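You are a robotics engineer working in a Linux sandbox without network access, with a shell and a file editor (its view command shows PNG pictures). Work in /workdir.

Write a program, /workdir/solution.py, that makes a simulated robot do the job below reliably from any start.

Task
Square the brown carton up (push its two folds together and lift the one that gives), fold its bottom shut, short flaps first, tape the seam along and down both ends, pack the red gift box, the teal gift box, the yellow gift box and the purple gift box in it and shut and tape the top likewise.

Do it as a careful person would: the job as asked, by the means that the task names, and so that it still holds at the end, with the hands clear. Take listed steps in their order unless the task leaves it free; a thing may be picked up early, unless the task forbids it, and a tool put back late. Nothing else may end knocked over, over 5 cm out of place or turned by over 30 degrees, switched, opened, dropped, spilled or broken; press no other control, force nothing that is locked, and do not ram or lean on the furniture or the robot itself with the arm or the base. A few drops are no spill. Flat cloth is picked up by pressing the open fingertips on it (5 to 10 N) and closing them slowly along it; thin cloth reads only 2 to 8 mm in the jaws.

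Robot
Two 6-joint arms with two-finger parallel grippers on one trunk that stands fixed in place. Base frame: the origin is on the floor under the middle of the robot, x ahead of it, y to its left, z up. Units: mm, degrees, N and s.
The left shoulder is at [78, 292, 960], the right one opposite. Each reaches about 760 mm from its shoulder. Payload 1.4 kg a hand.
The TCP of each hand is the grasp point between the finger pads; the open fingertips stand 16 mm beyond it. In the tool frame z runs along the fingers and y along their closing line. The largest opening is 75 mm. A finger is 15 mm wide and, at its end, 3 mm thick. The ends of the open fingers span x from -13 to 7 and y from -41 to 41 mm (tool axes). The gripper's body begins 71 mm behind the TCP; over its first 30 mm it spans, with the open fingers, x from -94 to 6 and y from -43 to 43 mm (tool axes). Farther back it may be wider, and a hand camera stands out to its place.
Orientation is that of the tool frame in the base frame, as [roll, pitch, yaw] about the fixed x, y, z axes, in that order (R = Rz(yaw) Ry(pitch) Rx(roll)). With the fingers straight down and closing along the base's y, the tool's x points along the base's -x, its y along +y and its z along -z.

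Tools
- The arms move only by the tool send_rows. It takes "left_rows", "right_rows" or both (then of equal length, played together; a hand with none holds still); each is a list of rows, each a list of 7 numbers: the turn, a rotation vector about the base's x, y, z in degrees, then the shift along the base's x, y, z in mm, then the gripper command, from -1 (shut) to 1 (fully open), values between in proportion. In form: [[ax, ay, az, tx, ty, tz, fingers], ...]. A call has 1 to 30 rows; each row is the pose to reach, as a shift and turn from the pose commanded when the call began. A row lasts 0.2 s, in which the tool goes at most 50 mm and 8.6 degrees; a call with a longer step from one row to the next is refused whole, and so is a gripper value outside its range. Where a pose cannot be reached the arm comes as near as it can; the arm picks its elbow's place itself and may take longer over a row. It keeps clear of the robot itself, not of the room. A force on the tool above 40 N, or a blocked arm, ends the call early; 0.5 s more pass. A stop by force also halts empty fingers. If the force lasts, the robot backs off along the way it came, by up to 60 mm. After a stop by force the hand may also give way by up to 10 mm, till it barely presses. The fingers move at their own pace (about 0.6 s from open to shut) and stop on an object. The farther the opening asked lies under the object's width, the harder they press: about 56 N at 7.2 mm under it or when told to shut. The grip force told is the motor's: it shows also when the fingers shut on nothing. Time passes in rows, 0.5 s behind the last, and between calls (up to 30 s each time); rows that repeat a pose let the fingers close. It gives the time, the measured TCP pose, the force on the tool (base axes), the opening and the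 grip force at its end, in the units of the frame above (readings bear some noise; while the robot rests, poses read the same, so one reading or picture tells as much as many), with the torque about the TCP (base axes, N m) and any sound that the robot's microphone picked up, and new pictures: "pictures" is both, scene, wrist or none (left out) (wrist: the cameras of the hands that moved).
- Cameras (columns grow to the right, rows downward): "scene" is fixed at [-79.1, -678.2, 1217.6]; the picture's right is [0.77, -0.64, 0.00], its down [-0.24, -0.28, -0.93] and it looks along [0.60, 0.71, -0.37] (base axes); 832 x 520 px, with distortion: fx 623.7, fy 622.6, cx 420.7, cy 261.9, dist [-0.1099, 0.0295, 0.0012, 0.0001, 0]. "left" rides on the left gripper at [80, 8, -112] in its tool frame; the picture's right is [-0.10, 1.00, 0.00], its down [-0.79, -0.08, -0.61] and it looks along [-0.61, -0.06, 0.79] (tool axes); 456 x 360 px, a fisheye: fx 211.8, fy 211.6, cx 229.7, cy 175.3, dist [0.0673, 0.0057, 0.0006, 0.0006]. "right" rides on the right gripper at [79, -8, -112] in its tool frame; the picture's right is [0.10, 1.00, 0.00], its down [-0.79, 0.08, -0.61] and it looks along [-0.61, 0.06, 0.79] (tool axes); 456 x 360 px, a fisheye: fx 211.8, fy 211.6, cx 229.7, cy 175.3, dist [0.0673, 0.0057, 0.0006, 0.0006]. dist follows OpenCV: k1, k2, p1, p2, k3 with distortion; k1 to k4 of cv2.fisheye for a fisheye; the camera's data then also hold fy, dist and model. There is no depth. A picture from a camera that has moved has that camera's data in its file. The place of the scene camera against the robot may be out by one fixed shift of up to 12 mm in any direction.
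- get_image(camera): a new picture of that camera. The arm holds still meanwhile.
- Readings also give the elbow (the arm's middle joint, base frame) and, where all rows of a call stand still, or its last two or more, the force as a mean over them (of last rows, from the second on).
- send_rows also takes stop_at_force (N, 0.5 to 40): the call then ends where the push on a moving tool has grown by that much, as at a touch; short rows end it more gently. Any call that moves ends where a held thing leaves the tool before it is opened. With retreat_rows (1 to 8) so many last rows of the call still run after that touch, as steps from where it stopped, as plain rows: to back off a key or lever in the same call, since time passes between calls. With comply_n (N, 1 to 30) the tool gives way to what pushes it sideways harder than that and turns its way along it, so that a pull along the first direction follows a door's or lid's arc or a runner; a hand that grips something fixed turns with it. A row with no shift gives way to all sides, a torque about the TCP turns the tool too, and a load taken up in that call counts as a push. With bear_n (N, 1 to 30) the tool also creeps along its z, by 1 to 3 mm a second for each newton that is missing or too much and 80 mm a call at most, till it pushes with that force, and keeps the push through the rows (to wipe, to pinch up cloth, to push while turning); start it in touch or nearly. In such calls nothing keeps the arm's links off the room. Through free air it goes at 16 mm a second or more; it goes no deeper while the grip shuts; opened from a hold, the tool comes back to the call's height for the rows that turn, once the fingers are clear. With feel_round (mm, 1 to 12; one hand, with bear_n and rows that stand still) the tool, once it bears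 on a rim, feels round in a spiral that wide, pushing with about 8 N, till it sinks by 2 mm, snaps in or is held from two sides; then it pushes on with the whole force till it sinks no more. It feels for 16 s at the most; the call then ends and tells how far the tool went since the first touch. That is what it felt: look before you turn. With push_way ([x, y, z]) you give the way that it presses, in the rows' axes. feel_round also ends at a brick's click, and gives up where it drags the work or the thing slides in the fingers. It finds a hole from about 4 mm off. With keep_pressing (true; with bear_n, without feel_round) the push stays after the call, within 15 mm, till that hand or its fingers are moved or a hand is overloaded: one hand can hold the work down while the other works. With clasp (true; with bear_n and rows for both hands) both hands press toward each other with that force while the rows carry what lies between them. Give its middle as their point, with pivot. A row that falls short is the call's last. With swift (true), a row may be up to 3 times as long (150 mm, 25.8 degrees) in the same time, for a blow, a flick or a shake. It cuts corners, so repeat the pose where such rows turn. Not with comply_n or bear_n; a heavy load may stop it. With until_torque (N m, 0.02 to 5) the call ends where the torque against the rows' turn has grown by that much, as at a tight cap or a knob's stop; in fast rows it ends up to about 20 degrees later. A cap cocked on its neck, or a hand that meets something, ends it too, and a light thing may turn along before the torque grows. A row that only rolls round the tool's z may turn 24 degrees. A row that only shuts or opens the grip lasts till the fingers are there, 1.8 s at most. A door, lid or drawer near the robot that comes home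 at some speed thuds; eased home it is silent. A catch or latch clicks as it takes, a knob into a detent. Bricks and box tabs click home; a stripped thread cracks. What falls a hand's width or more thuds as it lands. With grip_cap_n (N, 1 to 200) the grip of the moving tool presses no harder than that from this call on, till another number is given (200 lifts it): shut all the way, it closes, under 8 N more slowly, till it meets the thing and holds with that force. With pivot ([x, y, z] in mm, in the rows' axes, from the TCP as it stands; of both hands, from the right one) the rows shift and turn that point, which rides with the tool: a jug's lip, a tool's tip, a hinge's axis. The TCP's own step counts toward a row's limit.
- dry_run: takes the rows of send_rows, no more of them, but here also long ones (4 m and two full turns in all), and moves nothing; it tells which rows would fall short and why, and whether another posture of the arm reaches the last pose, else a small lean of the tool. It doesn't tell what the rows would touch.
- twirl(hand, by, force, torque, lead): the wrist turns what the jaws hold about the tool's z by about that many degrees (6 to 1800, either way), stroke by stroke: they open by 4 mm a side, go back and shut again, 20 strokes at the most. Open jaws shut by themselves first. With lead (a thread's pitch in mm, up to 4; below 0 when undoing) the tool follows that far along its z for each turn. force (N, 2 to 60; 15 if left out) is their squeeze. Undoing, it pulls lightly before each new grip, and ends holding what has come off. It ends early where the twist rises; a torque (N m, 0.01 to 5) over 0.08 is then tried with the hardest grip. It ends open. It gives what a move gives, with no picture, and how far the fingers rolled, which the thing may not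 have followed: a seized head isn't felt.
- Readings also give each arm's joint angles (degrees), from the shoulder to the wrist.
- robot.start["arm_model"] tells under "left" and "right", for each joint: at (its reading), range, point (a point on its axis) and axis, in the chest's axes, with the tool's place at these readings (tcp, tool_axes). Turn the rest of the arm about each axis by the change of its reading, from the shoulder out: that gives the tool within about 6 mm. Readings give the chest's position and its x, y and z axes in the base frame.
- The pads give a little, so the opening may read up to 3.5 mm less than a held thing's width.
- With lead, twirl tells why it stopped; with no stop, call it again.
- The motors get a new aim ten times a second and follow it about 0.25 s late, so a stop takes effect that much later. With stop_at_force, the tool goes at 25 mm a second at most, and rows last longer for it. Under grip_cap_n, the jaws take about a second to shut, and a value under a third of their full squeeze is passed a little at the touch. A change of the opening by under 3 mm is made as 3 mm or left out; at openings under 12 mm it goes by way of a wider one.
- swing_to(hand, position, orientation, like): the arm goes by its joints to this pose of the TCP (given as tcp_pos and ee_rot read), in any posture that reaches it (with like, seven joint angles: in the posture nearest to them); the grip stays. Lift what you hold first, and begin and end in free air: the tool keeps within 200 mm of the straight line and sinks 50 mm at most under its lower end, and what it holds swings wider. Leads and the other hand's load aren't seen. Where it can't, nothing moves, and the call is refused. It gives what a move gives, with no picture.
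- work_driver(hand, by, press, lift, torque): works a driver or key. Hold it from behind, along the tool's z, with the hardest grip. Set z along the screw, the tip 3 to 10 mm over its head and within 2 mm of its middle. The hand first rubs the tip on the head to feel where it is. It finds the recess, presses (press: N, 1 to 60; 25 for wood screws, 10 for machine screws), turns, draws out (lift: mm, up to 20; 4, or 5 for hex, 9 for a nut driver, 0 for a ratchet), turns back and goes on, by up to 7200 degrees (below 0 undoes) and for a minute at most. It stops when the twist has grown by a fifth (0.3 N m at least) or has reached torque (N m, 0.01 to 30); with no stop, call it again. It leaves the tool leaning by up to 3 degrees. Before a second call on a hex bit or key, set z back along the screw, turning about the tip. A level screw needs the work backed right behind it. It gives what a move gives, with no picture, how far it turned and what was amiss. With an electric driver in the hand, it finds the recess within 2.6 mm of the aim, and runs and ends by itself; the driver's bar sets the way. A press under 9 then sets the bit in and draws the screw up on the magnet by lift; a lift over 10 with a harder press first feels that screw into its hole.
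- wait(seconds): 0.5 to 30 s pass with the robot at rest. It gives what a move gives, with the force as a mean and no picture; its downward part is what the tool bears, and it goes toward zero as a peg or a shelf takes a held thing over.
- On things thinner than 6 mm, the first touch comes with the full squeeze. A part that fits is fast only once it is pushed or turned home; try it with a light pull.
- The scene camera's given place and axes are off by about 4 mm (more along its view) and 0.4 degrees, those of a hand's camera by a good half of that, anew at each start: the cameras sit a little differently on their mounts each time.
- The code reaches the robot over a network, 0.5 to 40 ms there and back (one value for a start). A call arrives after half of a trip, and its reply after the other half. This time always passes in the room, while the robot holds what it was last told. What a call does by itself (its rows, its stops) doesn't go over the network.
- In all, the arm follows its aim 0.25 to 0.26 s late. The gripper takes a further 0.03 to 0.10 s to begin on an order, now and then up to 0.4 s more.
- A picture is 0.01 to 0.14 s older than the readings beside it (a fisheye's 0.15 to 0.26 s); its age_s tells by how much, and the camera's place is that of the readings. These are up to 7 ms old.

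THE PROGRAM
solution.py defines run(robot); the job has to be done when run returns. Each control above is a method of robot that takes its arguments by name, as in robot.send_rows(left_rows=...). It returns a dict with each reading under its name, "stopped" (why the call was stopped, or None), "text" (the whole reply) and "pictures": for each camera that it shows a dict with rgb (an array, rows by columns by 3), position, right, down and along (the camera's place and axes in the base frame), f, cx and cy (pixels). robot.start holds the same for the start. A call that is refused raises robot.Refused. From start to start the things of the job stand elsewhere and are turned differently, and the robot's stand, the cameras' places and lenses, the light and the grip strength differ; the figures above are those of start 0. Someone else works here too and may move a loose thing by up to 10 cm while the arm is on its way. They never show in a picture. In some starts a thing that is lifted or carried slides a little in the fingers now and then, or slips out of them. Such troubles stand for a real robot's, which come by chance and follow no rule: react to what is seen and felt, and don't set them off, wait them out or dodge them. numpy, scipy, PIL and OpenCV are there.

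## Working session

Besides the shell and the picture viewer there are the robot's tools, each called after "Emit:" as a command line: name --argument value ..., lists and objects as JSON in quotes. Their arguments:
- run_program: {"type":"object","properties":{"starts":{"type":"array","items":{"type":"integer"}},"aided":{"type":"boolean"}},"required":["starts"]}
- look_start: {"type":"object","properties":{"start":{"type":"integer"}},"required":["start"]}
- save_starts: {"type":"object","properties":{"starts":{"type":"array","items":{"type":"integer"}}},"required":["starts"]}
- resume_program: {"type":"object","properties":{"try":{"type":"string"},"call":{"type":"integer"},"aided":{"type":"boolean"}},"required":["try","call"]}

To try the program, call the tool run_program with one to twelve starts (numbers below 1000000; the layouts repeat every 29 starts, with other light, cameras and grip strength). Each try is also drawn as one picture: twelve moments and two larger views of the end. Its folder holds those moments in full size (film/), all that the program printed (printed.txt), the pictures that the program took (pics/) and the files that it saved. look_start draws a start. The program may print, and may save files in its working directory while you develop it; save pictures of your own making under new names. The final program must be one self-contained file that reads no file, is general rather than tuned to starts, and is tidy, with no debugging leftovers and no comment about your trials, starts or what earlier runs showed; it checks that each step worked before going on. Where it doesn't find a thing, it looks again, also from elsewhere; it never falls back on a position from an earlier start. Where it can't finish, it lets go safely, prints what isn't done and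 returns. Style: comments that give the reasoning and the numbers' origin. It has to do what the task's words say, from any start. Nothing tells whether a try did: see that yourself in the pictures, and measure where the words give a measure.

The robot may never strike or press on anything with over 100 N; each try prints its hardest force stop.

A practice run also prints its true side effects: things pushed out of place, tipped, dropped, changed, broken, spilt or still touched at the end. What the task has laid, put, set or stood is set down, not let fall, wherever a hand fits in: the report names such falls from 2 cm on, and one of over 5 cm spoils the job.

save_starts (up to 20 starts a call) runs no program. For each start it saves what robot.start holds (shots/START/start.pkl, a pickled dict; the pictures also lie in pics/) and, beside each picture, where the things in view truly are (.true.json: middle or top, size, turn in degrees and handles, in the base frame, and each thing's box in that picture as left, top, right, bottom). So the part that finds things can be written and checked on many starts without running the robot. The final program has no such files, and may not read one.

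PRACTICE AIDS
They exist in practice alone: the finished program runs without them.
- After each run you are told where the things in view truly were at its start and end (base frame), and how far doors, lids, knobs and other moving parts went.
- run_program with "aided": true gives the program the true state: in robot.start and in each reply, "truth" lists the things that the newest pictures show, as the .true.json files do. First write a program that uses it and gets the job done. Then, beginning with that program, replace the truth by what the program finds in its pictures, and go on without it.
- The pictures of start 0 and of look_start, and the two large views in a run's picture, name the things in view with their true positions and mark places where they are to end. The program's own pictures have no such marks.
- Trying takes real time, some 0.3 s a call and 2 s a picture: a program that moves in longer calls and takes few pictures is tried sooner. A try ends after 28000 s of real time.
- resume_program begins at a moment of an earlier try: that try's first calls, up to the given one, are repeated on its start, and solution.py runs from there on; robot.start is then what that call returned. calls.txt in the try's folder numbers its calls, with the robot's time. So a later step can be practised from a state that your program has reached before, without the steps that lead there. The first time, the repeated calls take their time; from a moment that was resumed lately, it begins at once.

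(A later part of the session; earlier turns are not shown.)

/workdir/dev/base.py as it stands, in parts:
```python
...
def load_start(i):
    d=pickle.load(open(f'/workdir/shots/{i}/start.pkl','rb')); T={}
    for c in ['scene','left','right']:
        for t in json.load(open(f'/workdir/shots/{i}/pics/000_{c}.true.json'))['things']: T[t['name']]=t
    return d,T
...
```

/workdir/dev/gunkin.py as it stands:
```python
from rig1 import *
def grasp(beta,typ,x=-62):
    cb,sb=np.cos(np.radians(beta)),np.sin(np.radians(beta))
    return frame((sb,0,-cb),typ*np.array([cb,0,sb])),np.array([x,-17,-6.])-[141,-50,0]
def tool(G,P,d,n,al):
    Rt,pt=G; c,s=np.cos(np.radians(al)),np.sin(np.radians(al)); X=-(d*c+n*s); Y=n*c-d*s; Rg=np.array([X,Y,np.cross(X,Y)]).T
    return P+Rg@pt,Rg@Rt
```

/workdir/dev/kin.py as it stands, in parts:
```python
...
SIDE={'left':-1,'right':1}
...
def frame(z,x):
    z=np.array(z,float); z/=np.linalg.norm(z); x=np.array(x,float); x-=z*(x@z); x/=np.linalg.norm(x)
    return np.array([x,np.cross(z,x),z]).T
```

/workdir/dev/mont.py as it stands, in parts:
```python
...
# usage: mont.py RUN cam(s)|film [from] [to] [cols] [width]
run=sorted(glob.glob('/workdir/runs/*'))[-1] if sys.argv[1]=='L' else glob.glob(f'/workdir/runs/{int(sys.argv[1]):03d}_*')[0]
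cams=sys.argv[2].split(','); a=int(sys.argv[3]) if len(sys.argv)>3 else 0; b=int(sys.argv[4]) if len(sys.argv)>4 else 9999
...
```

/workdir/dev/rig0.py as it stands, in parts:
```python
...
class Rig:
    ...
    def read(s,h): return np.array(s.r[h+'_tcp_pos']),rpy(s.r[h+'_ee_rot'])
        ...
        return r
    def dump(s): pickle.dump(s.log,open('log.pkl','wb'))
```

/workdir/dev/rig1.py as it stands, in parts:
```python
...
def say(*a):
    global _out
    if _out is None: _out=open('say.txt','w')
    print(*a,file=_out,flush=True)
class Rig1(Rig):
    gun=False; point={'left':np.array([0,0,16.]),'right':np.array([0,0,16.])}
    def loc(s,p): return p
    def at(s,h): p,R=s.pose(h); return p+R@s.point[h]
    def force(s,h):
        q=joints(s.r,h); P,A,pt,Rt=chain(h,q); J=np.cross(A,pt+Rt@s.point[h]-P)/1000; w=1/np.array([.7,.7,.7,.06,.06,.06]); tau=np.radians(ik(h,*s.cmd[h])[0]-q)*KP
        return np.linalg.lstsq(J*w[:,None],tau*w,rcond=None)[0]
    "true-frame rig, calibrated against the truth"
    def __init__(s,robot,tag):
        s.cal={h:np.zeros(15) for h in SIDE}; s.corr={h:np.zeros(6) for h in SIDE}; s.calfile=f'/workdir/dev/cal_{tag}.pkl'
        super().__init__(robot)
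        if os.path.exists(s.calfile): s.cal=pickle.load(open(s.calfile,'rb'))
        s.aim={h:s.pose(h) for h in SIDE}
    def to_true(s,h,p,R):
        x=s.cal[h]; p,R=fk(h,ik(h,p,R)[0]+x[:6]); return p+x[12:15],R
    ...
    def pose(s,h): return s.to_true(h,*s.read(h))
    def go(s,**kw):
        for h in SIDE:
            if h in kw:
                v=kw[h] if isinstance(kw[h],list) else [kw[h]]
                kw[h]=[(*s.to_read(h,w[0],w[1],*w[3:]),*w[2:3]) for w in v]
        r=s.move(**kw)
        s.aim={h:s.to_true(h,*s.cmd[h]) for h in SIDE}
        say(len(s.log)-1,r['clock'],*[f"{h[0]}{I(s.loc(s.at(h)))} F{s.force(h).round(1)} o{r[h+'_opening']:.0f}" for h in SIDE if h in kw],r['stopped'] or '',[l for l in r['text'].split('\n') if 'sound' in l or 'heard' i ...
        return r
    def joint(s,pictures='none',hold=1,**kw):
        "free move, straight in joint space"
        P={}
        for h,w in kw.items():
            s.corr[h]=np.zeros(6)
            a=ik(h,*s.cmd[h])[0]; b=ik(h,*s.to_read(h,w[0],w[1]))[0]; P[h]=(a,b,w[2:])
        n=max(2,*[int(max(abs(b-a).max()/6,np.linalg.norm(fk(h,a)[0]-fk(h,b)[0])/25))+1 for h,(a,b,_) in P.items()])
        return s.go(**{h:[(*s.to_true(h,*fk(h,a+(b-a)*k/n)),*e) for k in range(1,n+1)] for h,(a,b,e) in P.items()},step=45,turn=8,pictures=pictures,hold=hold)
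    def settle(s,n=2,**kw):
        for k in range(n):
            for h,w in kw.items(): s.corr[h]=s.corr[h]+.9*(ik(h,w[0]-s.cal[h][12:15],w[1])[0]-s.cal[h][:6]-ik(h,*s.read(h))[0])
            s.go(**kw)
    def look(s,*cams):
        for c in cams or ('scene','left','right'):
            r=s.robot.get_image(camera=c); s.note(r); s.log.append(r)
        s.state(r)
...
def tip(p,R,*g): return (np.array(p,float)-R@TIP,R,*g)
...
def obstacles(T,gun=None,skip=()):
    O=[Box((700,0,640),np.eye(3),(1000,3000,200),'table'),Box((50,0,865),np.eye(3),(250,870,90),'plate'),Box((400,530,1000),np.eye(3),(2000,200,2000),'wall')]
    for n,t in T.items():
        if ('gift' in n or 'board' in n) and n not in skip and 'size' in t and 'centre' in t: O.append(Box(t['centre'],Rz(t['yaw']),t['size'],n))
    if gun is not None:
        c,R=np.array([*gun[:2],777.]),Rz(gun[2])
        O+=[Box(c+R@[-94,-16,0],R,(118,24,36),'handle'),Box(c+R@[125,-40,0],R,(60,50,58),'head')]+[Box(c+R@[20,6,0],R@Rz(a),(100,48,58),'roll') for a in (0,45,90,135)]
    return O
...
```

Emit:
resume_program --try "008_start20" --call 18 --aided true

```text
start 20: the program crashed; ended at 122 s after 56 calls; force stops 0; side effects: carton left is still touched; tape gun is still touched; picture: runs/019_start20/film.png
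truly, at the start (base frame, mm): red gift box middle [485.0, 70.0, 786.0], turned 89.0 degrees; brown carton inside top [358.0, -156.0, 818.0], turned -84.0 degrees; teal gift box middle [492.0, 170.0, 786.0], turned 82.0 degrees; yellow gift box middle [385.0, 77.0, 786.0], turned 84.0 degrees; purple gift box middle [393.0, 177.0, 786.0], turned 91.0 degrees; brown carton left bottom flap middle [314.0, -126.0, 748.0], turned to 0.0 degrees (shut 90.0, open 0.0); brown carton front bottom flap middle [314.0, -161.0, 742.0], turned to 0.0 degrees (shut 90.0, open 0.0); brown carton left wall middle [399.0, -117.0, 748.0], turned to 2.0 degrees (shut 90.0, open 0.0); brown carton back bottom flap middle [331.0, -310.0, 751.0], turned to 0.0 degrees (shut 90.0, open 0.0); brown carton back wall middle [419.0, -301.0, 751.0], turned to 178.0 degrees (shut 90.0, open 0.0); brown carton right bottom flap middle [338.0, -345.0, 744.0], turned to -0.0 degrees (shut 90.0, open 0.0); brown carton left top flap middle [483.0, -107.0, 748.0], turned to 0.0 degrees (shut 90.0, open 0.0); brown carton front top flap middle [491.0, -142.0, 742.0], turned to 0.0 degrees (shut 90.0, open 0.0); brown carton right wall middle [423.0, -336.0, 744.0], turned to 2.0 degrees (shut 90.0, open 0.0); gift board middle [439.0, 123.0, 744.0], turned 86.0 degrees; brown carton back top flap middle [507.0, -291.0, 751.0], turned to 0.0 degrees (shut 90.0, open 0.0)
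truly, at the end (base frame, mm): brown carton middle [405.0, -158.0, 742.0], turned -84.0 degrees; red gift box middle [485.0, 70.0, 786.0], turned 89.0 degrees; brown carton inside top [361.0, -162.0, 818.0], turned -84.0 degrees; yellow gift box middle [385.0, 77.0, 786.0], turned 84.0 degrees; purple gift box middle [393.0, 177.0, 786.0], turned 91.0 degrees; brown carton left wall middle [401.0, -123.0, 748.0], turned to 2.0 degrees (shut 90.0, open 0.0); red tape gun middle [539.0, -408.0, 839.0], turned 93.0 degrees; brown carton left bottom flap middle [317.0, -132.0, 748.0], turned to 0.0 degrees (shut 90.0, open 0.0); brown carton left top flap middle [486.0, -114.0, 748.0], turned to 0.0 degrees (shut 90.0, open 0.0); brown carton front bottom flap middle [317.0, -167.0, 742.0], turned to 0.1 degrees (shut 90.0, open 0.0); brown carton front top flap middle [493.0, -148.0, 742.0], turned to 0.1 degrees (shut 90.0, open 0.0); brown carton right top flap middle [509.0, -333.0, 744.0], turned to -0.1 degrees (shut 90.0, open 0.0); gift board middle [439.0, 123.0, 744.0], turned 86.0 degrees; tape board middle [461.0, -534.0, 744.0], turned -100.0 degrees; brown carton back top flap middle [509.0, -297.0, 750.0], turned to 0.6 degrees (shut 90.0, open 0.0); brown carton right wall middle [424.0, -342.0, 744.0], turned to 2.0 degrees (shut 90.0, open 0.0)
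truly, parts that move: brown carton left bottom flap turns from 90 (shut) to 0 (open) degrees: 0 at the start, 0 to 0 on the way, 0 at the end; brown carton front bottom flap turns from 90 (shut) to 0 (open) degrees: 0 at the start, 0 to 0.1 on the way, 0.1 at the end; brown carton left wall turns from 90 (shut) to 0 (open) degrees: 2 at the start, 2 to 2 on the way, 2 at the end; brown carton back bottom flap turns from 90 (shut) to 0 (open) degrees: 0 at the start, 0 to 0 on the way, 0 at the end; brown carton back wall turns from 90 (shut) to 0 (open) degrees: 178 at the start, 178 to 178 on the way, 178 at the end; brown carton right bottom flap turns from 90 (shut) to 0 (open) degrees: -0 at the start, -0 to -0 on the way, -0 at the end; brown carton left top flap turns from 90 (shut) to 0 (open) degrees: 0 at the start, 0 to 0 on the way, 0 at the end; brown carton front top flap turns from 90 (shut) to 0 (open) degrees: 0 at the start, 0 to 0.1 on the way, 0.1 at the end
Traceback (most recent call last):
  File "solution.py", line 25, in run
    g.go(right=(*tool(B,W(u,85,z),-U,Z,al),-1,-4*Z*(z<770)),step=8,turn=4); g.look('right','scene')
    ~~~~^^^^^^^^^^^^^^^^^^^^^^^^^^^^^^^^^^^^^^^^^^^^^^^^^^^^^^^^^^^^^^^^^^
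  File "/workdir/dev/rig1.py", line 41, in go
    kw[h]=[(*s.to_read(h,w[0],w[1],*w[3:]),*w[2:3]) for w in v]
             ~~~~~~~~~^^^^^^^^^^^^^^^^^^^^
  File "/workdir/dev/rig1.py", line 34, in to_read
    if m<1: raise Exception(f'unreachable {h} {np.array(p)} {q} {m}')
            ^^^^^^^^^^^^^^^^^^^^^^^^^^^^^^^^^^^^^^^^^^^^^^^^^^^^^^^^^
Exception: unreachable right [ 525.11 -428.44  821.54] [-35.11  54.84 120.97 -87.56  37.74  62.05] 0.4439355547017101
```

```bash
cd /workdir; cat runs/019*/say.txt | sed -E 's/ ?[A-Z]{2,3}=-?[0-9]+\.[0-9]//g' | uniq;  GAMMA=.8 python3 dev/mont.py L scene 1 999 4 480
```

```text
1 59.0 l(398,-79,804) F[ 0.5 -1.3 -2.1] o0 r(396,-533,818) F[ 0.2 -0.6 -1.3] o49  
2 59.9 r(399,-536,817) F[-0.1 -0.8 -2.2] o49  
3 62.6 l(379,-60,747) F[  2.5  -7.3 -18.2] o0 r(398,-535,763) F[ 0.1 -1.  -4.7] o49  
4 63.5 r(395,-533,760) F[ 0.  -1.2 -6.2] o49  
5 65.4 r(396,-536,759) F[-0.  -0.8 -6. ] o22  
6 67.0 r(393,-535,763) F[-0.4 -0.1  2.7] o22  
    G[ 463 -526  778]y-10.0t1 [ 403 -153  742]y-84.0t0
8 70.1 r(425,-601,766) F[0.1 0.3 0.9] o22  
9 72.0 r(428,-603,761) F[ 0.4 -1.9 -6.1] o22  
10 73.5 r(427,-604,759) F[ 0.1 -1.2 -4.6] o49  
11 74.9 r(423,-600,822) F[ 0.6 -0.5  0.3] o49  
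    G[ 476 -548  777]y27.0t0 [ 403 -154  742]y-84.0t0
13 81.2 r(441,-589,825) F[-0.2  0.2  0.6] o49  
14 82.1 r(441,-589,826) F[-0.3  0.3  0.8] o49  
15 84.0 r(440,-590,761) F[ 0.5  0.8 -1.1] o49  
16 85.0 r(439,-589,755) F[ 0.2  1.  -0.6] o49  
    G[ 476 -548  777]y27.0t0 [ 404 -155  742]y-84.0t0
18 87.0 r(440,-590,754) F[ 0.3  0.8 -0.6] o22  
19 88.9 r(428,-586,771) F[-0.9  0.5  6.3] o22  
    G[ 466 -545  790]y29.0t4 [ 404 -156  742]y-84.0t0
22 91.5 r(433,-590,937) F[-0.1  1.4  4. ] o22  
    G[ 472 -553  957]y29.0t3 [ 404 -156  742]y-84.0t0
25 100.8 r(234,53,811) F[-0.8 -0.   6. ] o22  
26 101.9 r(245,79,843) F[-2.5  0.6  7.1] o22  
27 102.8 r(245,82,847) F[-2.2  0.6  6.7] o22  
    G[ 506 -346  985]y-86.0t88 [ 405 -157  742]y-84.0t0
30 105.0 r(245,86,804) F[-1.   0.1  5.2] o22  
    G[ 508 -345  942]y-84.0t89 [ 405 -157  742]y-84.0t0
33 107.7 r(244,88,771) F[-1.3  0.5  1.8] o22  
    G[ 510 -344  910]y-84.0t89 [ 405 -158  742]y-84.0t0
36 109.0 r(223,87,771) F[-5.6  2.2  5.7] o22  
    G[ 507 -333  912]y-84.0t89 [ 405 -158  742]y-84.0t0
39 110.6 r(178,88,771) F[-4.3  1.3  4.4] o22  
    G[ 504 -300  914]y-84.0t89 [ 405 -158  742]y-84.0t0
42 112.2 r(120,90,771) F[-1.5  0.1  1.4] o22  
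    G[ 500 -267  914]y-83.0t90 [ 405 -158  742]y-84.0t0
45 115.3 r(124,94,769) F[ 0.6 -0.3 -0.6] o22  
    G[ 510 -326  898]y91.0t91 [ 405 -158  742]y-84.0t0
48 118.3 r(125,102,768) F[-1.7 -3.5  0.1] o22  
    G[ 522 -373  857]y92.0t93 [ 405 -158  742]y-84.0t0
51 120.4 r(137,116,772) F[ 2.5  3.2 -4.6] o22  
    G[ 535 -397  842]y89.0t98 [ 405 -158  742]y-84.0t0
54 122.2 r(140,124,788) F[ 5.3  7.9 -8. ] o22  
    G[ 539 -408  839]y93.0t97 [ 405 -158  742]y-84.0t0
/workdir/runs/019_start20 11
```

View /workdir/dev/z.png

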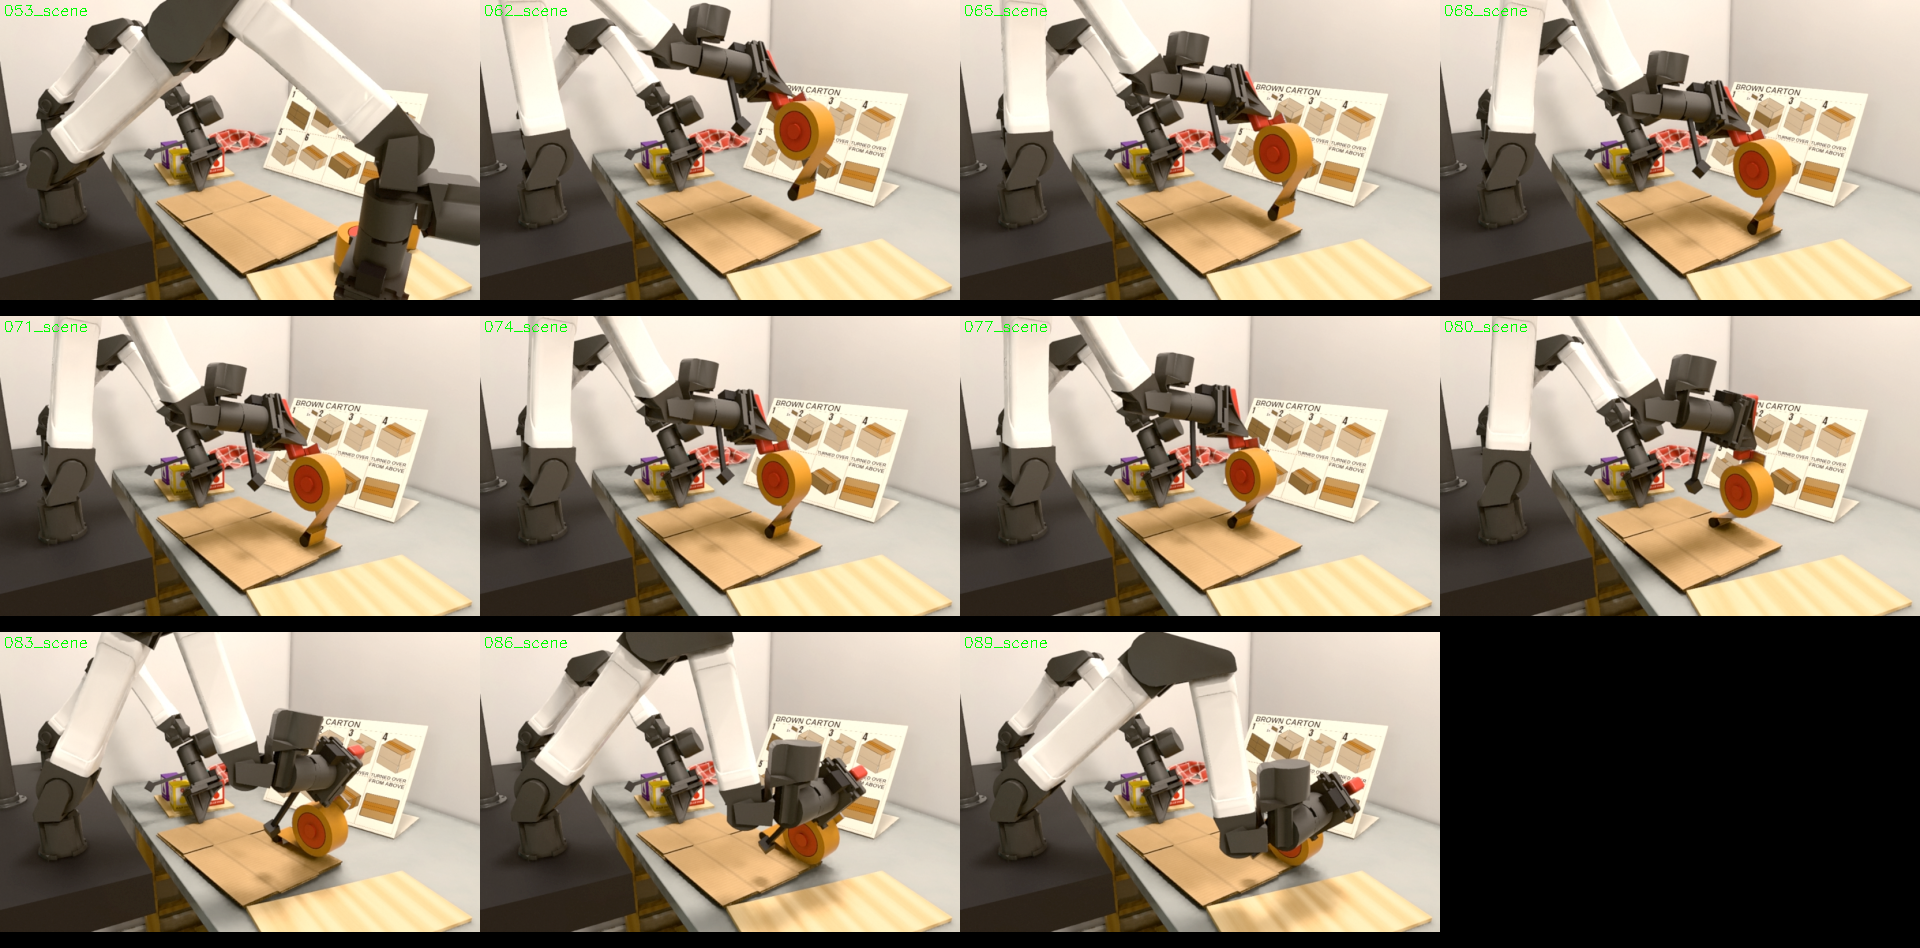

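```bash
cd /workdir; python3 - <<'EOF'
import cv2,numpy as np
ims=[cv2.resize(cv2.imread(f'runs/019_start20/pics/{k:03d}_scene.png')[290:440,420:620],None,fx=2.4,fy=2.4,interpolation=cv2.INTER_CUBIC) for k in (68,71,77,80)]
r=[cv2.resize(cv2.imread(f'runs/019_start20/pics/{k:03d}_right.png'),(480,360)) for k in (48,67,76,82)] if 0 else None
import glob; fs=sorted(glob.glob('runs/019_start20/pics/*_right.png')); print([f[-13:] for f in fs])
r=[cv2.resize(cv2.imread(fs[k]),(480,360)) for k in (-13,-12,-7,-4)]
cv2.imwrite('dev/z.png',np.vstack([np.hstack(ims),np.hstack(r)]))
EOF
```

```text
['036_right.png', '042_right.png', '048_right.png', '052_right.png', '055_right.png', '061_right.png', '064_right.png', '067_right.png', '070_right.png', '073_right.png', '076_right.png', '079_right.png', '082_right.png', '085_right.png', '088_right.png']
```

View /workdir/dev/z.png

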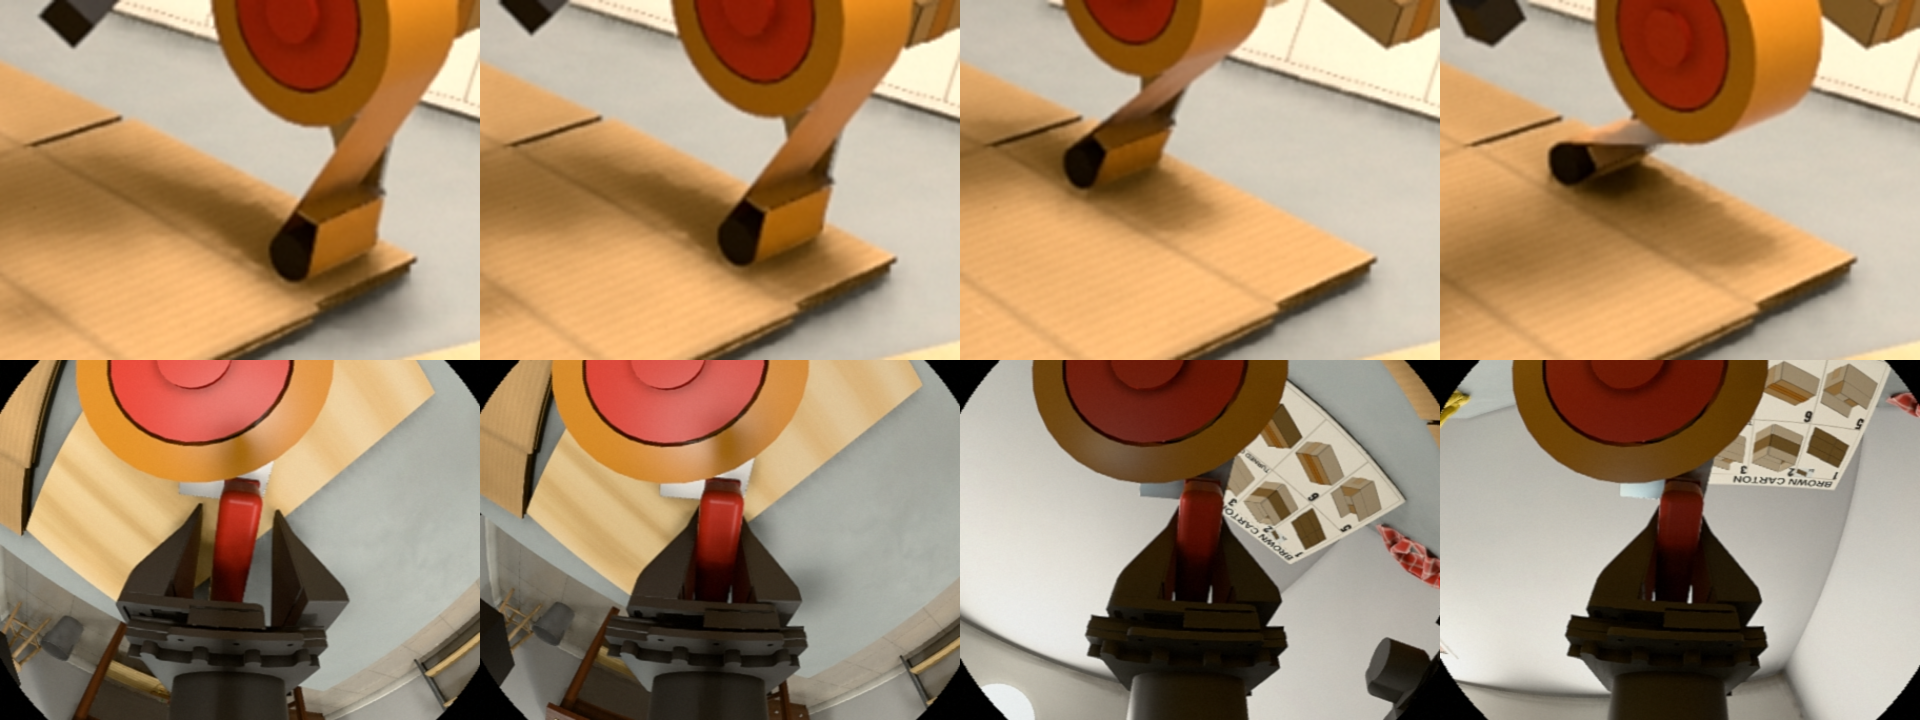

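```bash
cd /workdir; sed -n 44,50p runs/019*/calls.txt | cut -c1-150; python3 - <<'EOF'
s=open('dev/rig0.py').read()
s=s.replace("                break\n        return r","                break\n        s.keep()\n        return r")
s=s.replace("    def dump(s)","""    def key(s): return '/workdir/dev/states/'+'_'.join(map(str,[s.r['clock'],*s.r['right_tcp_pos'],*s.r['left_tcp_pos']]))
    def keep(s): pickle.dump((s.cmd,s.g,getattr(s,'corr',None)),open(s.key(),'wb'))
    def dump(s)""")
open('dev/rig0.py','w').write(s)
s=open('dev/rig1.py').read()
s=s.replace("        s.aim={h:s.pose(h) for h in SIDE}\n","        if os.path.exists(s.key()): s.cmd,s.g,s.corr=pickle.load(open(s.key(),'rb')); say('state restored')\n        s.aim={h:s.pose(h) for h in SIDE}\n")
s=s.replace("say(len(s.log)-1,","say(len(s.log)-1+s.n0,").replace("    gun=False;","    gun=False; n0=0;")
open('dev/rig1.py','w').write(s)
EOF
mkdir -p dev/states
cat > solution.py <<'EOF'
import sys; sys.path.insert(0,'/workdir/dev')
from gunkin import *
o=np.array([402.43,-151.05,0]); Rc=Rz(-83.6); W=lambda u,v,z:o+Rc@[u,v,z]; U=Rc[:,0]; V=Rc[:,1]
B=grasp(12,1,-47)
PATH=[(235,800,55,0),(235,765,55,8),(235,765,55,14),(215,765,55,14),(170,765,60,10),(110,765,75,10),(110,790,75,0),(90,830,75,0)]
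def run(robot):
    g=Rig1(robot,20); g.gun=True; g.n0=45
    g.r=robot.swing_to(hand='right',position=g.r['right_tcp_pos'],orientation=g.r['right_ee_rot']); g.g['right']=-1
    g.point=dict(g.point,right=B[0].T@-B[1]); g.loc=lambda p:Rc.T@(p-o)
    w=tool(B,W(235,0,850),-U,Z,55); g.joint(right=(*w,-1)); g.settle(right=w)
    for k,(u,z,al,F) in enumerate(PATH):
        g.go(right=(*tool(B,W(u,0,z),-U,Z,al),-1,-F*Z),step=8,turn=4); g.look('scene')
    g.dump()
EOF
```

```text
44 101.9 s send_rows
45 102.8 s send_rows
46 102.8 s get_image
47 102.8 s get_image
48 105.0 s send_rows
49 105.0 s get_image
50 105.0 s get_image
```

Emit:
resume_program --try "019_start20" --call 45 --aided true

```text
start 20: the program ran to its end; ended at 125 s after 20 calls; force stops 0; side effects: carton left is still touched; tape gun is still touched; picture: runs/020_start20/film.png
truly, at the start (base frame, mm): red gift box middle [485.0, 70.0, 786.0], turned 89.0 degrees; brown carton inside top [358.0, -156.0, 818.0], turned -84.0 degrees; teal gift box middle [492.0, 170.0, 786.0], turned 82.0 degrees; yellow gift box middle [385.0, 77.0, 786.0], turned 84.0 degrees; purple gift box middle [393.0, 177.0, 786.0], turned 91.0 degrees; brown carton left bottom flap middle [314.0, -126.0, 748.0], turned to 0.0 degrees (shut 90.0, open 0.0); brown carton front bottom flap middle [314.0, -161.0, 742.0], turned to 0.0 degrees (shut 90.0, open 0.0); brown carton left wall middle [399.0, -117.0, 748.0], turned to 2.0 degrees (shut 90.0, open 0.0); brown carton back bottom flap middle [331.0, -310.0, 751.0], turned to 0.0 degrees (shut 90.0, open 0.0); brown carton back wall middle [419.0, -301.0, 751.0], turned to 178.0 degrees (shut 90.0, open 0.0); brown carton right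 bottom flap middle [338.0, -345.0, 744.0], turned to -0.0 degrees (shut 90.0, open 0.0); brown carton left top flap middle [483.0, -107.0, 748.0], turned to 0.0 degrees (shut 90.0, open 0.0); brown carton front top flap middle [491.0, -142.0, 742.0], turned to 0.0 degrees (shut 90.0, open 0.0); brown carton right wall middle [423.0, -336.0, 744.0], turned to 2.0 degrees (shut 90.0, open 0.0); gift board middle [439.0, 123.0, 744.0], turned 86.0 degrees; brown carton back top flap middle [507.0, -291.0, 751.0], turned to 0.0 degrees (shut 90.0, open 0.0)
truly, at the end (base frame, mm): brown carton middle [405.0, -158.0, 742.0], turned -84.0 degrees; red gift box middle [485.0, 70.0, 786.0], turned 89.0 degrees; brown carton inside top [361.0, -163.0, 818.0], turned -84.0 degrees; yellow gift box middle [385.0, 77.0, 786.0], turned 84.0 degrees; purple gift box middle [393.0, 177.0, 786.0], turned 91.0 degrees; brown carton left wall middle [401.0, -123.0, 748.0], turned to 2.0 degrees (shut 90.0, open 0.0); red tape gun middle [413.0, -253.0, 979.0], turned -82.0 degrees; brown carton left bottom flap middle [317.0, -132.0, 748.0], turned to 0.0 degrees (shut 90.0, open 0.0); brown carton left top flap middle [486.0, -114.0, 748.0], turned to 0.0 degrees (shut 90.0, open 0.0); brown carton front bottom flap middle [317.0, -167.0, 742.0], turned to 0.1 degrees (shut 90.0, open 0.0); brown carton front top flap middle [493.0, -149.0, 742.0], turned to 0.1 degrees (shut 90.0, open 0.0); gift board middle [439.0, 123.0, 744.0], turned 86.0 degrees; brown carton back wall middle [421.0, -307.0, 751.0], turned to 178.0 degrees (shut 90.0, open 0.0); brown carton back bottom flap middle [332.0, -316.0, 751.0], turned to 0.0 degrees (shut 90.0, open 0.0); brown carton back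 top flap middle [509.0, -298.0, 751.0], turned to 0.0 degrees (shut 90.0, open 0.0); brown carton right wall middle [424.0, -342.0, 744.0], turned to 2.0 degrees (shut 90.0, open 0.0)
truly, parts that move: brown carton left bottom flap turns from 90 (shut) to 0 (open) degrees: 0 at the start, 0 to 0 on the way, 0 at the end; brown carton front bottom flap turns from 90 (shut) to 0 (open) degrees: 0 at the start, 0 to 0.1 on the way, 0.1 at the end; brown carton left wall turns from 90 (shut) to 0 (open) degrees: 2 at the start, 2 to 2 on the way, 2 at the end; brown carton back bottom flap turns from 90 (shut) to 0 (open) degrees: 0 at the start, 0 to 0 on the way, 0 at the end; brown carton back wall turns from 90 (shut) to 0 (open) degrees: 178 at the start, 178 to 178 on the way, 178 at the end; brown carton right bottom flap turns from 90 (shut) to 0 (open) degrees: -0 at the start, -0 to -0 on the way, -0 at the end; brown carton left top flap turns from 90 (shut) to 0 (open) degrees: 0 at the start, 0 to 0 on the way, 0 at the end; brown carton front top flap turns from 90 (shut) to 0 (open) degrees: 0 at the start, 0 to 0.1 on the way, 0.1 at the end
```

```bash
cd /workdir; cat > dev/s.sh <<'EOF'
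cat $(ls -d /workdir/runs/* | tail -1)/say.txt | sed -E 's/ ?[A-Z]{3}=-?0\.[0-9]//g; s/ ?(BW|LW)=[0-9.]+//g' | uniq
EOF
cat > dev/crop.py <<'EOF'
import sys,glob,cv2,numpy as np,os
# usage: crop.py RUN cam x0 x1 y0 y1 scale cols [from to]
run=sorted(glob.glob('/workdir/runs/*'))[-1] if sys.argv[1]=='L' else glob.glob(f'/workdir/runs/{int(sys.argv[1]):03d}_*')[0]
x0,x1,y0,y1=map(int,sys.argv[3:7]); k=float(sys.argv[7]); cols=int(sys.argv[8]); a,b=map(int,sys.argv[9:11]) if len(sys.argv)>9 else (1,9999); ims=[]
for f in sorted(glob.glob(f'{run}/pics/*_{sys.argv[2]}.png')):
    n=int(os.path.basename(f).split('_')[0])
    if a<=n<=b: im=cv2.resize(cv2.imread(f)[y0:y1,x0:x1],None,fx=k,fy=k,interpolation=cv2.INTER_CUBIC if k>1 else cv2.INTER_AREA); im=(255*(im/255.)**.85).astype(np.uint8); cv2.putText(im,str(n),(3,15),0,.5,(0,255,0),1); ims.append(im)
print(len(ims))
while len(ims)%cols: ims.append(np.zeros_like(ims[0]))
cv2.imwrite('/workdir/dev/z.png',np.vstack([np.hstack(ims[k:k+cols]) for k in range(0,len(ims),cols)]))
EOF
sh dev/s.sh; python3 dev/crop.py L scene 380 600 270 450 1.8 4
```

```text
46 105.1 r(227,-27,815) F[-2.9  1.   7.3] o22  
47 106.2 r(233,-10,839) F[-1.4  0.4  5.6] o22  
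48 107.1 r(233,-2,847) F[-1.6  0.3  5.5] o22  
49 109.2 r(234,2,805) F[ 0.2 -0.2  3.9] o22  
    G[ 423 -344  946]y-84.0t89 RW=2.0 [ 405 -158  742]y-84.0t0
51 112.8 r(234,0,767) F[ 0.3  0.3 -3.6] o22  
    G[ 424 -345  910]y-84.0t89 RW=2.0 [ 405 -158  742]y-84.0t0
53 114.9 r(231,-1,764) F[-1.3  1.2 -7.9] o22  
    G[ 423 -345  910]y-84.0t89 RW=2.0 [ 405 -158  742]y-84.0t0
55 116.2 r(219,-5,764) F[-4.5  3.  -4.1] o22  
    G[ 419 -332  909]y-85.0t89 RW=2.0 [ 405 -158  742]y-84.0t0
57 118.4 r(180,-4,765) F[-4.2  2.7 -1.4] o22  
    G[ 415 -301  911]y-85.0t89 RW=2.0 [ 405 -158  742]y-84.0t0
59 119.7 r(129,-4,765) F[-4.3  1.7 -1.2] o22  
    G[ 413 -282  915]y-85.0t89 RW=2.0 [ 405 -158  742]y-84.0t0
61 123.4 r(113,0,792) F[-1.1 -0.5  5.3] o22  
    G[ 412 -272  937]y-84.0t89 [ 405 -158  742]y-84.0t0
63 125.4 r(94,4,833) F[-3.4 -0.6  7.2] o22  
    G[ 413 -253  979]y-82.0t90 [ 405 -158  742]y-84.0t0
8
```

View /workdir/dev/z.png

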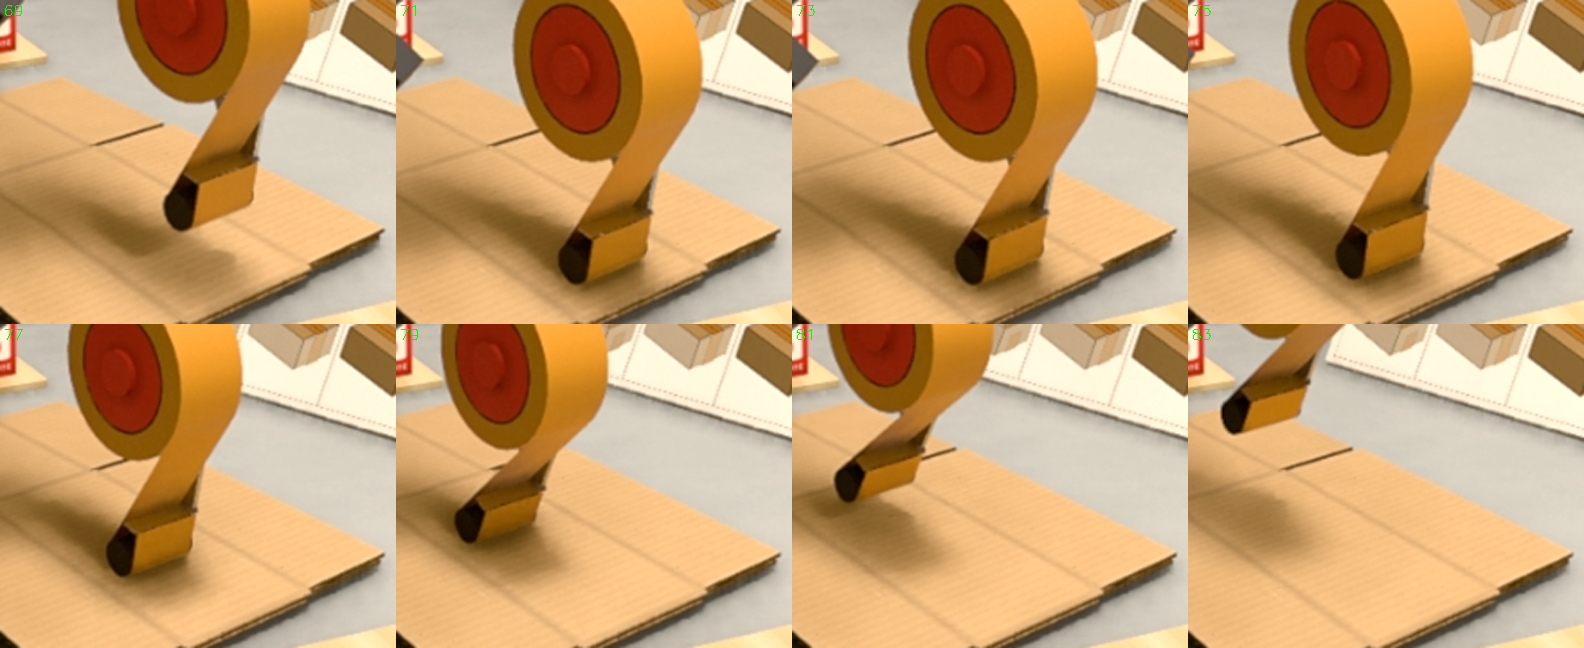

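```bash
cd /workdir
cat >> dev/rig1.py <<'EOF'
def carton_pose(g):
    "front wall centre and its axes, from the truth"
    T={n[13:]:np.array(t.get('pivot',t.get('centre',t.get('top')))) for n,t in g.T.items() if 'carton' in n}; t=g.T['brown carton inside']
    R=Rz(t['yaw']); return np.array([*t['top'][:2],0])+R@[0,44.7,0],R
def turns(Ra,Rb,n): w=rv(Rb@Ra.T); return [ex(w*k/n)@Ra for k in range(1,n+1)]
sind=lambda a:np.sin(np.radians(a)); cosd=lambda a:np.cos(np.radians(a))
EOF
cat > solution.py <<'EOF'
import sys; sys.path.insert(0,'/workdir/dev')
from rig1 import *
def run(robot):
    g=Rig1(robot,20); g.n0=18; o=np.array([402.43,-151.05,0]); Rc=Rz(-83.6); W=lambda u,v,z:o+Rc@[u,v,z]
    g.T.update(load_start(20)[1]); O=obstacles(g.T,(460,-529,-10))
    RL=frame((.4,-.5,-1),(-1,0,0)); RR=frame((.2,.1,-1),(-1,0,0))
    g.joint(left=tip(W(-50,-20,800),RL,-1),right=tip(W(200,-20,800),RR,-1))
    g.go(left=tip(W(-50,-20,749),RL,-1,-5*Z),right=tip(W(200,-20,752),RR,-1,-5*Z),step=10)
    o=o+[85,-5,0]
    g.go(left=tip(W(-50,-20,749),RL,-1,-5*Z+[2,0,0]),right=tip(W(200,-20,752),RR,-1,-5*Z+[2,0,0]),step=8)
    g.go(left=tip(W(-50,-20,749),RL,-1),right=tip(W(200,-20,752),RR,-1),step=8)
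    g.go(left=tip(W(-50,-20,820),RL,-1),right=tip(W(200,-20,820),RR,-1),step=15); g.look('scene')
    o,Rc=carton_pose(g); U=Rc[:,0]; V=Rc[:,1]; say(o,U); g.loc=lambda p:Rc.T@(p-o)
    arc=lambda a,v=-35,out=0:W(110+(150+out)*cosd(a),v,743.5+(150+out)*sind(a))
    pt=np.array([0,-37.5,16]); g.point=dict(g.point,right=pt); tr=lambda p,R,*a:(p-R@pt,R,*a)
    RR=frame(Rc@(-.65,.2,-1),-V); RL=frame(Rc@(.2,.4,-1),-U); RL2=frame(Rc@(.2,1,-1),-U)
    g.joint(left=tip(W(15,-140,790),RL,-1),right=tr(W(270,-35,820),RR,1))
    g.settle(1,left=tip(W(15,-140,770),RL,-1),right=tr(W(270,-35,800),RR,1))
    g.go(left=tip(W(15,-140,750),RL,-1),right=tr(W(270,-35,741),RR,1),step=10,hold=2)
    g.go(left=tip(W(15,-119,750),RL,-1),step=4)
    g.go(left=tip(W(15,-119,743),RL,-1,-3*Z),step=3)
    g.go(left=tip(W(15,-119,743),RL,-1,-9*Z),step=5)
    g.go(right=tr(W(252,-35,740),RR,1,-3*U),step=4)
    for a in (15,40,60,80,95,105,115):
        g.go(right=tr(arc(a,out=-8)-4*Z*cosd(a),RR,1,-1.5*(U*sind(a)-Z*cosd(a))),step=5,hold=2)
        if a==15: g.go(left=[tip(W(15,-119,743),R,-1,-9*Z) for R in turns(RL,RL2,6)],step=5)
        g.look('right')
    g.look('scene')
    for a in (100,85,70):
        g.go(right=tr(arc(a,out=-8)-4*Z*cosd(a),RR,1),step=8,hold=2); g.look('right')
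    g.go(right=tr(arc(70,out=-8)+[0,-30,50],RR,1),left=tip(W(15,-150,790),RL2,-1),step=10); g.look('scene')
    g.dump()
EOF
```

```text
(no output)
```

Emit:
resume_program --try "008_start20" --call 18 --aided true

```text
start 20: the program crashed; ended at 68 s after 6 calls; force stops 0; side effects: none; picture: runs/021_start20/film.png
truly, at the start (base frame, mm): red gift box middle [485.0, 70.0, 786.0], turned 89.0 degrees; brown carton inside top [358.0, -156.0, 818.0], turned -84.0 degrees; teal gift box middle [492.0, 170.0, 786.0], turned 82.0 degrees; yellow gift box middle [385.0, 77.0, 786.0], turned 84.0 degrees; purple gift box middle [393.0, 177.0, 786.0], turned 91.0 degrees; brown carton left bottom flap middle [314.0, -126.0, 748.0], turned to 0.0 degrees (shut 90.0, open 0.0); brown carton front bottom flap middle [314.0, -161.0, 742.0], turned to 0.0 degrees (shut 90.0, open 0.0); brown carton left wall middle [399.0, -117.0, 748.0], turned to 2.0 degrees (shut 90.0, open 0.0); brown carton back bottom flap middle [331.0, -310.0, 751.0], turned to 0.0 degrees (shut 90.0, open 0.0); brown carton back wall middle [419.0, -301.0, 751.0], turned to 178.0 degrees (shut 90.0, open 0.0); brown carton right bottom flap middle [338.0, -345.0, 744.0], turned to -0.0 degrees (shut 90.0, open 0.0); brown carton left top flap middle [483.0, -107.0, 748.0], turned to 0.0 degrees (shut 90.0, open 0.0); brown carton front top flap middle [491.0, -142.0, 742.0], turned to 0.0 degrees (shut 90.0, open 0.0); brown carton right wall middle [423.0, -336.0, 744.0], turned to 2.0 degrees (shut 90.0, open 0.0); gift board middle [439.0, 123.0, 744.0], turned 86.0 degrees; brown carton back top flap middle [507.0, -291.0, 751.0], turned to 0.0 degrees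 (shut 90.0, open 0.0)
truly, at the end (base frame, mm): brown carton middle [482.0, -167.0, 742.0], turned -82.0 degrees; red gift box middle [485.0, 70.0, 786.0], turned 89.0 degrees; brown carton inside top [438.0, -173.0, 818.0], turned -82.0 degrees; teal gift box middle [492.0, 170.0, 786.0], turned 82.0 degrees; yellow gift box middle [385.0, 77.0, 786.0], turned 84.0 degrees; purple gift box middle [393.0, 177.0, 786.0], turned 91.0 degrees; brown carton left wall middle [478.0, -132.0, 748.0], turned to 2.0 degrees (shut 90.0, open 0.0); brown carton right wall middle [507.0, -350.0, 744.0], turned to 2.0 degrees (shut 90.0, open 0.0); brown carton back wall middle [502.0, -315.0, 751.0], turned to 178.0 degrees (shut 90.0, open 0.0); brown carton right bottom flap middle [422.0, -361.0, 744.0], turned to -0.0 degrees (shut 90.0, open 0.0); brown carton left bottom flap middle [394.0, -143.0, 748.0], turned to 0.0 degrees (shut 90.0, open 0.0); brown carton back bottom flap middle [414.0, -327.0, 751.0], turned to 0.0 degrees (shut 90.0, open 0.0); brown carton front bottom flap middle [394.0, -178.0, 742.0], turned to 0.1 degrees (shut 90.0, open 0.0); brown carton left top flap middle [562.0, -121.0, 748.0], turned to 0.0 degrees (shut 90.0, open 0.0); brown carton right top flap middle [591.0, -339.0, 744.0], turned to -0.0 degrees (shut 90.0, open 0.0); brown carton back top flap middle [590.0, -304.0, 751.0], turned to 0.0 degrees (shut 90.0, open 0.0)
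truly, parts that move: brown carton left bottom flap turns from 90 (shut) to 0 (open) degrees: 0 at the start, 0 to 0 on the way, 0 at the end; brown carton front bottom flap turns from 90 (shut) to 0 (open) degrees: 0 at the start, 0 to 0.1 on the way, 0.1 at the end; brown carton left wall turns from 90 (shut) to 0 (open) degrees: 2 at the start, 2 to 2 on the way, 2 at the end; brown carton back bottom flap turns from 90 (shut) to 0 (open) degrees: 0 at the start, 0 to 0 on the way, 0 at the end; brown carton back wall turns from 90 (shut) to 0 (open) degrees: 178 at the start, 178 to 178 on the way, 178 at the end; brown carton right bottom flap turns from 90 (shut) to 0 (open) degrees: -0 at the start, -0 to -0 on the way, -0 at the end; brown carton left top flap turns from 90 (shut) to 0 (open) degrees: 0 at the start, 0 to 0 on the way, 0 at the end; brown carton front top flap turns from 90 (shut) to 0 (open) degrees: 0 at the start, 0 to 0 on the way, 0 at the end
Traceback (most recent call last):
  File "solution.py", line 17, in run
    g.joint(left=tip(W(15,-140,790),RL,-1),right=tr(W(270,-35,820),RR,1))
    ~~~~~~~^^^^^^^^^^^^^^^^^^^^^^^^^^^^^^^^^^^^^^^^^^^^^^^^^^^^^^^^^^^^^^
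  File "/workdir/dev/rig1.py", line 52, in joint
    a=ik(h,*s.cmd[h])[0]; b=ik(h,*s.to_read(h,w[0],w[1]))[0]; P[h]=(a,b,w[2:])
                                  ~~~~~~~~~^^^^^^^^^^^^^
  File "/workdir/dev/rig1.py", line 35, in to_read
    if m<1: raise Exception(f'unreachable {h} {np.array(p)} {q} {m}')
            ^^^^^^^^^^^^^^^^^^^^^^^^^^^^^^^^^^^^^^^^^^^^^^^^^^^^^^^^^
Exception: unreachable left [ 339.52 -199.04  804.61] [ 66.84  81.9   13.41  69.17 108.58 -19.87] -6.927555210775608
```

```bash
cd /workdir; sh dev/s.sh; python3 dev/mont.py L film 0 99 4 400
```

```text
19 59.0 l(377,-101,802) F[ 0.9 -1.2 -1.9] o0 r(406,-354,804) F[ 0.4  0.1 -2.2] o0  
20 61.5 l(368,-90,751) F[  2.8  -5.1 -11.9] o0 r(399,-352,753) F[ 0.9  0.2 -6.5] o0  
21 64.8 l(454,-105,750) F[ 3.8 -1.6 -7.4] o0 r(489,-365,755) F[ 2.7  1.4 -6.5] o0  
22 66.3 l(460,-110,755) F[ 1.4 -1.1 -2.4] o0 r(490,-361,756) F[ 0.4  0.4 -1.9] o0  
23 68.0 l(461,-109,813) F[0.4 1.1 1.4] o0 r(489,-360,817) F[-0.1  0.   0.9] o0  
    RW=2.0 [ 482 -167  742]y-82.0t0
[ 482.26 -166.78    0.  ] [ 0.14 -0.99  0.  ]
/workdir/runs/021_start20 12
```

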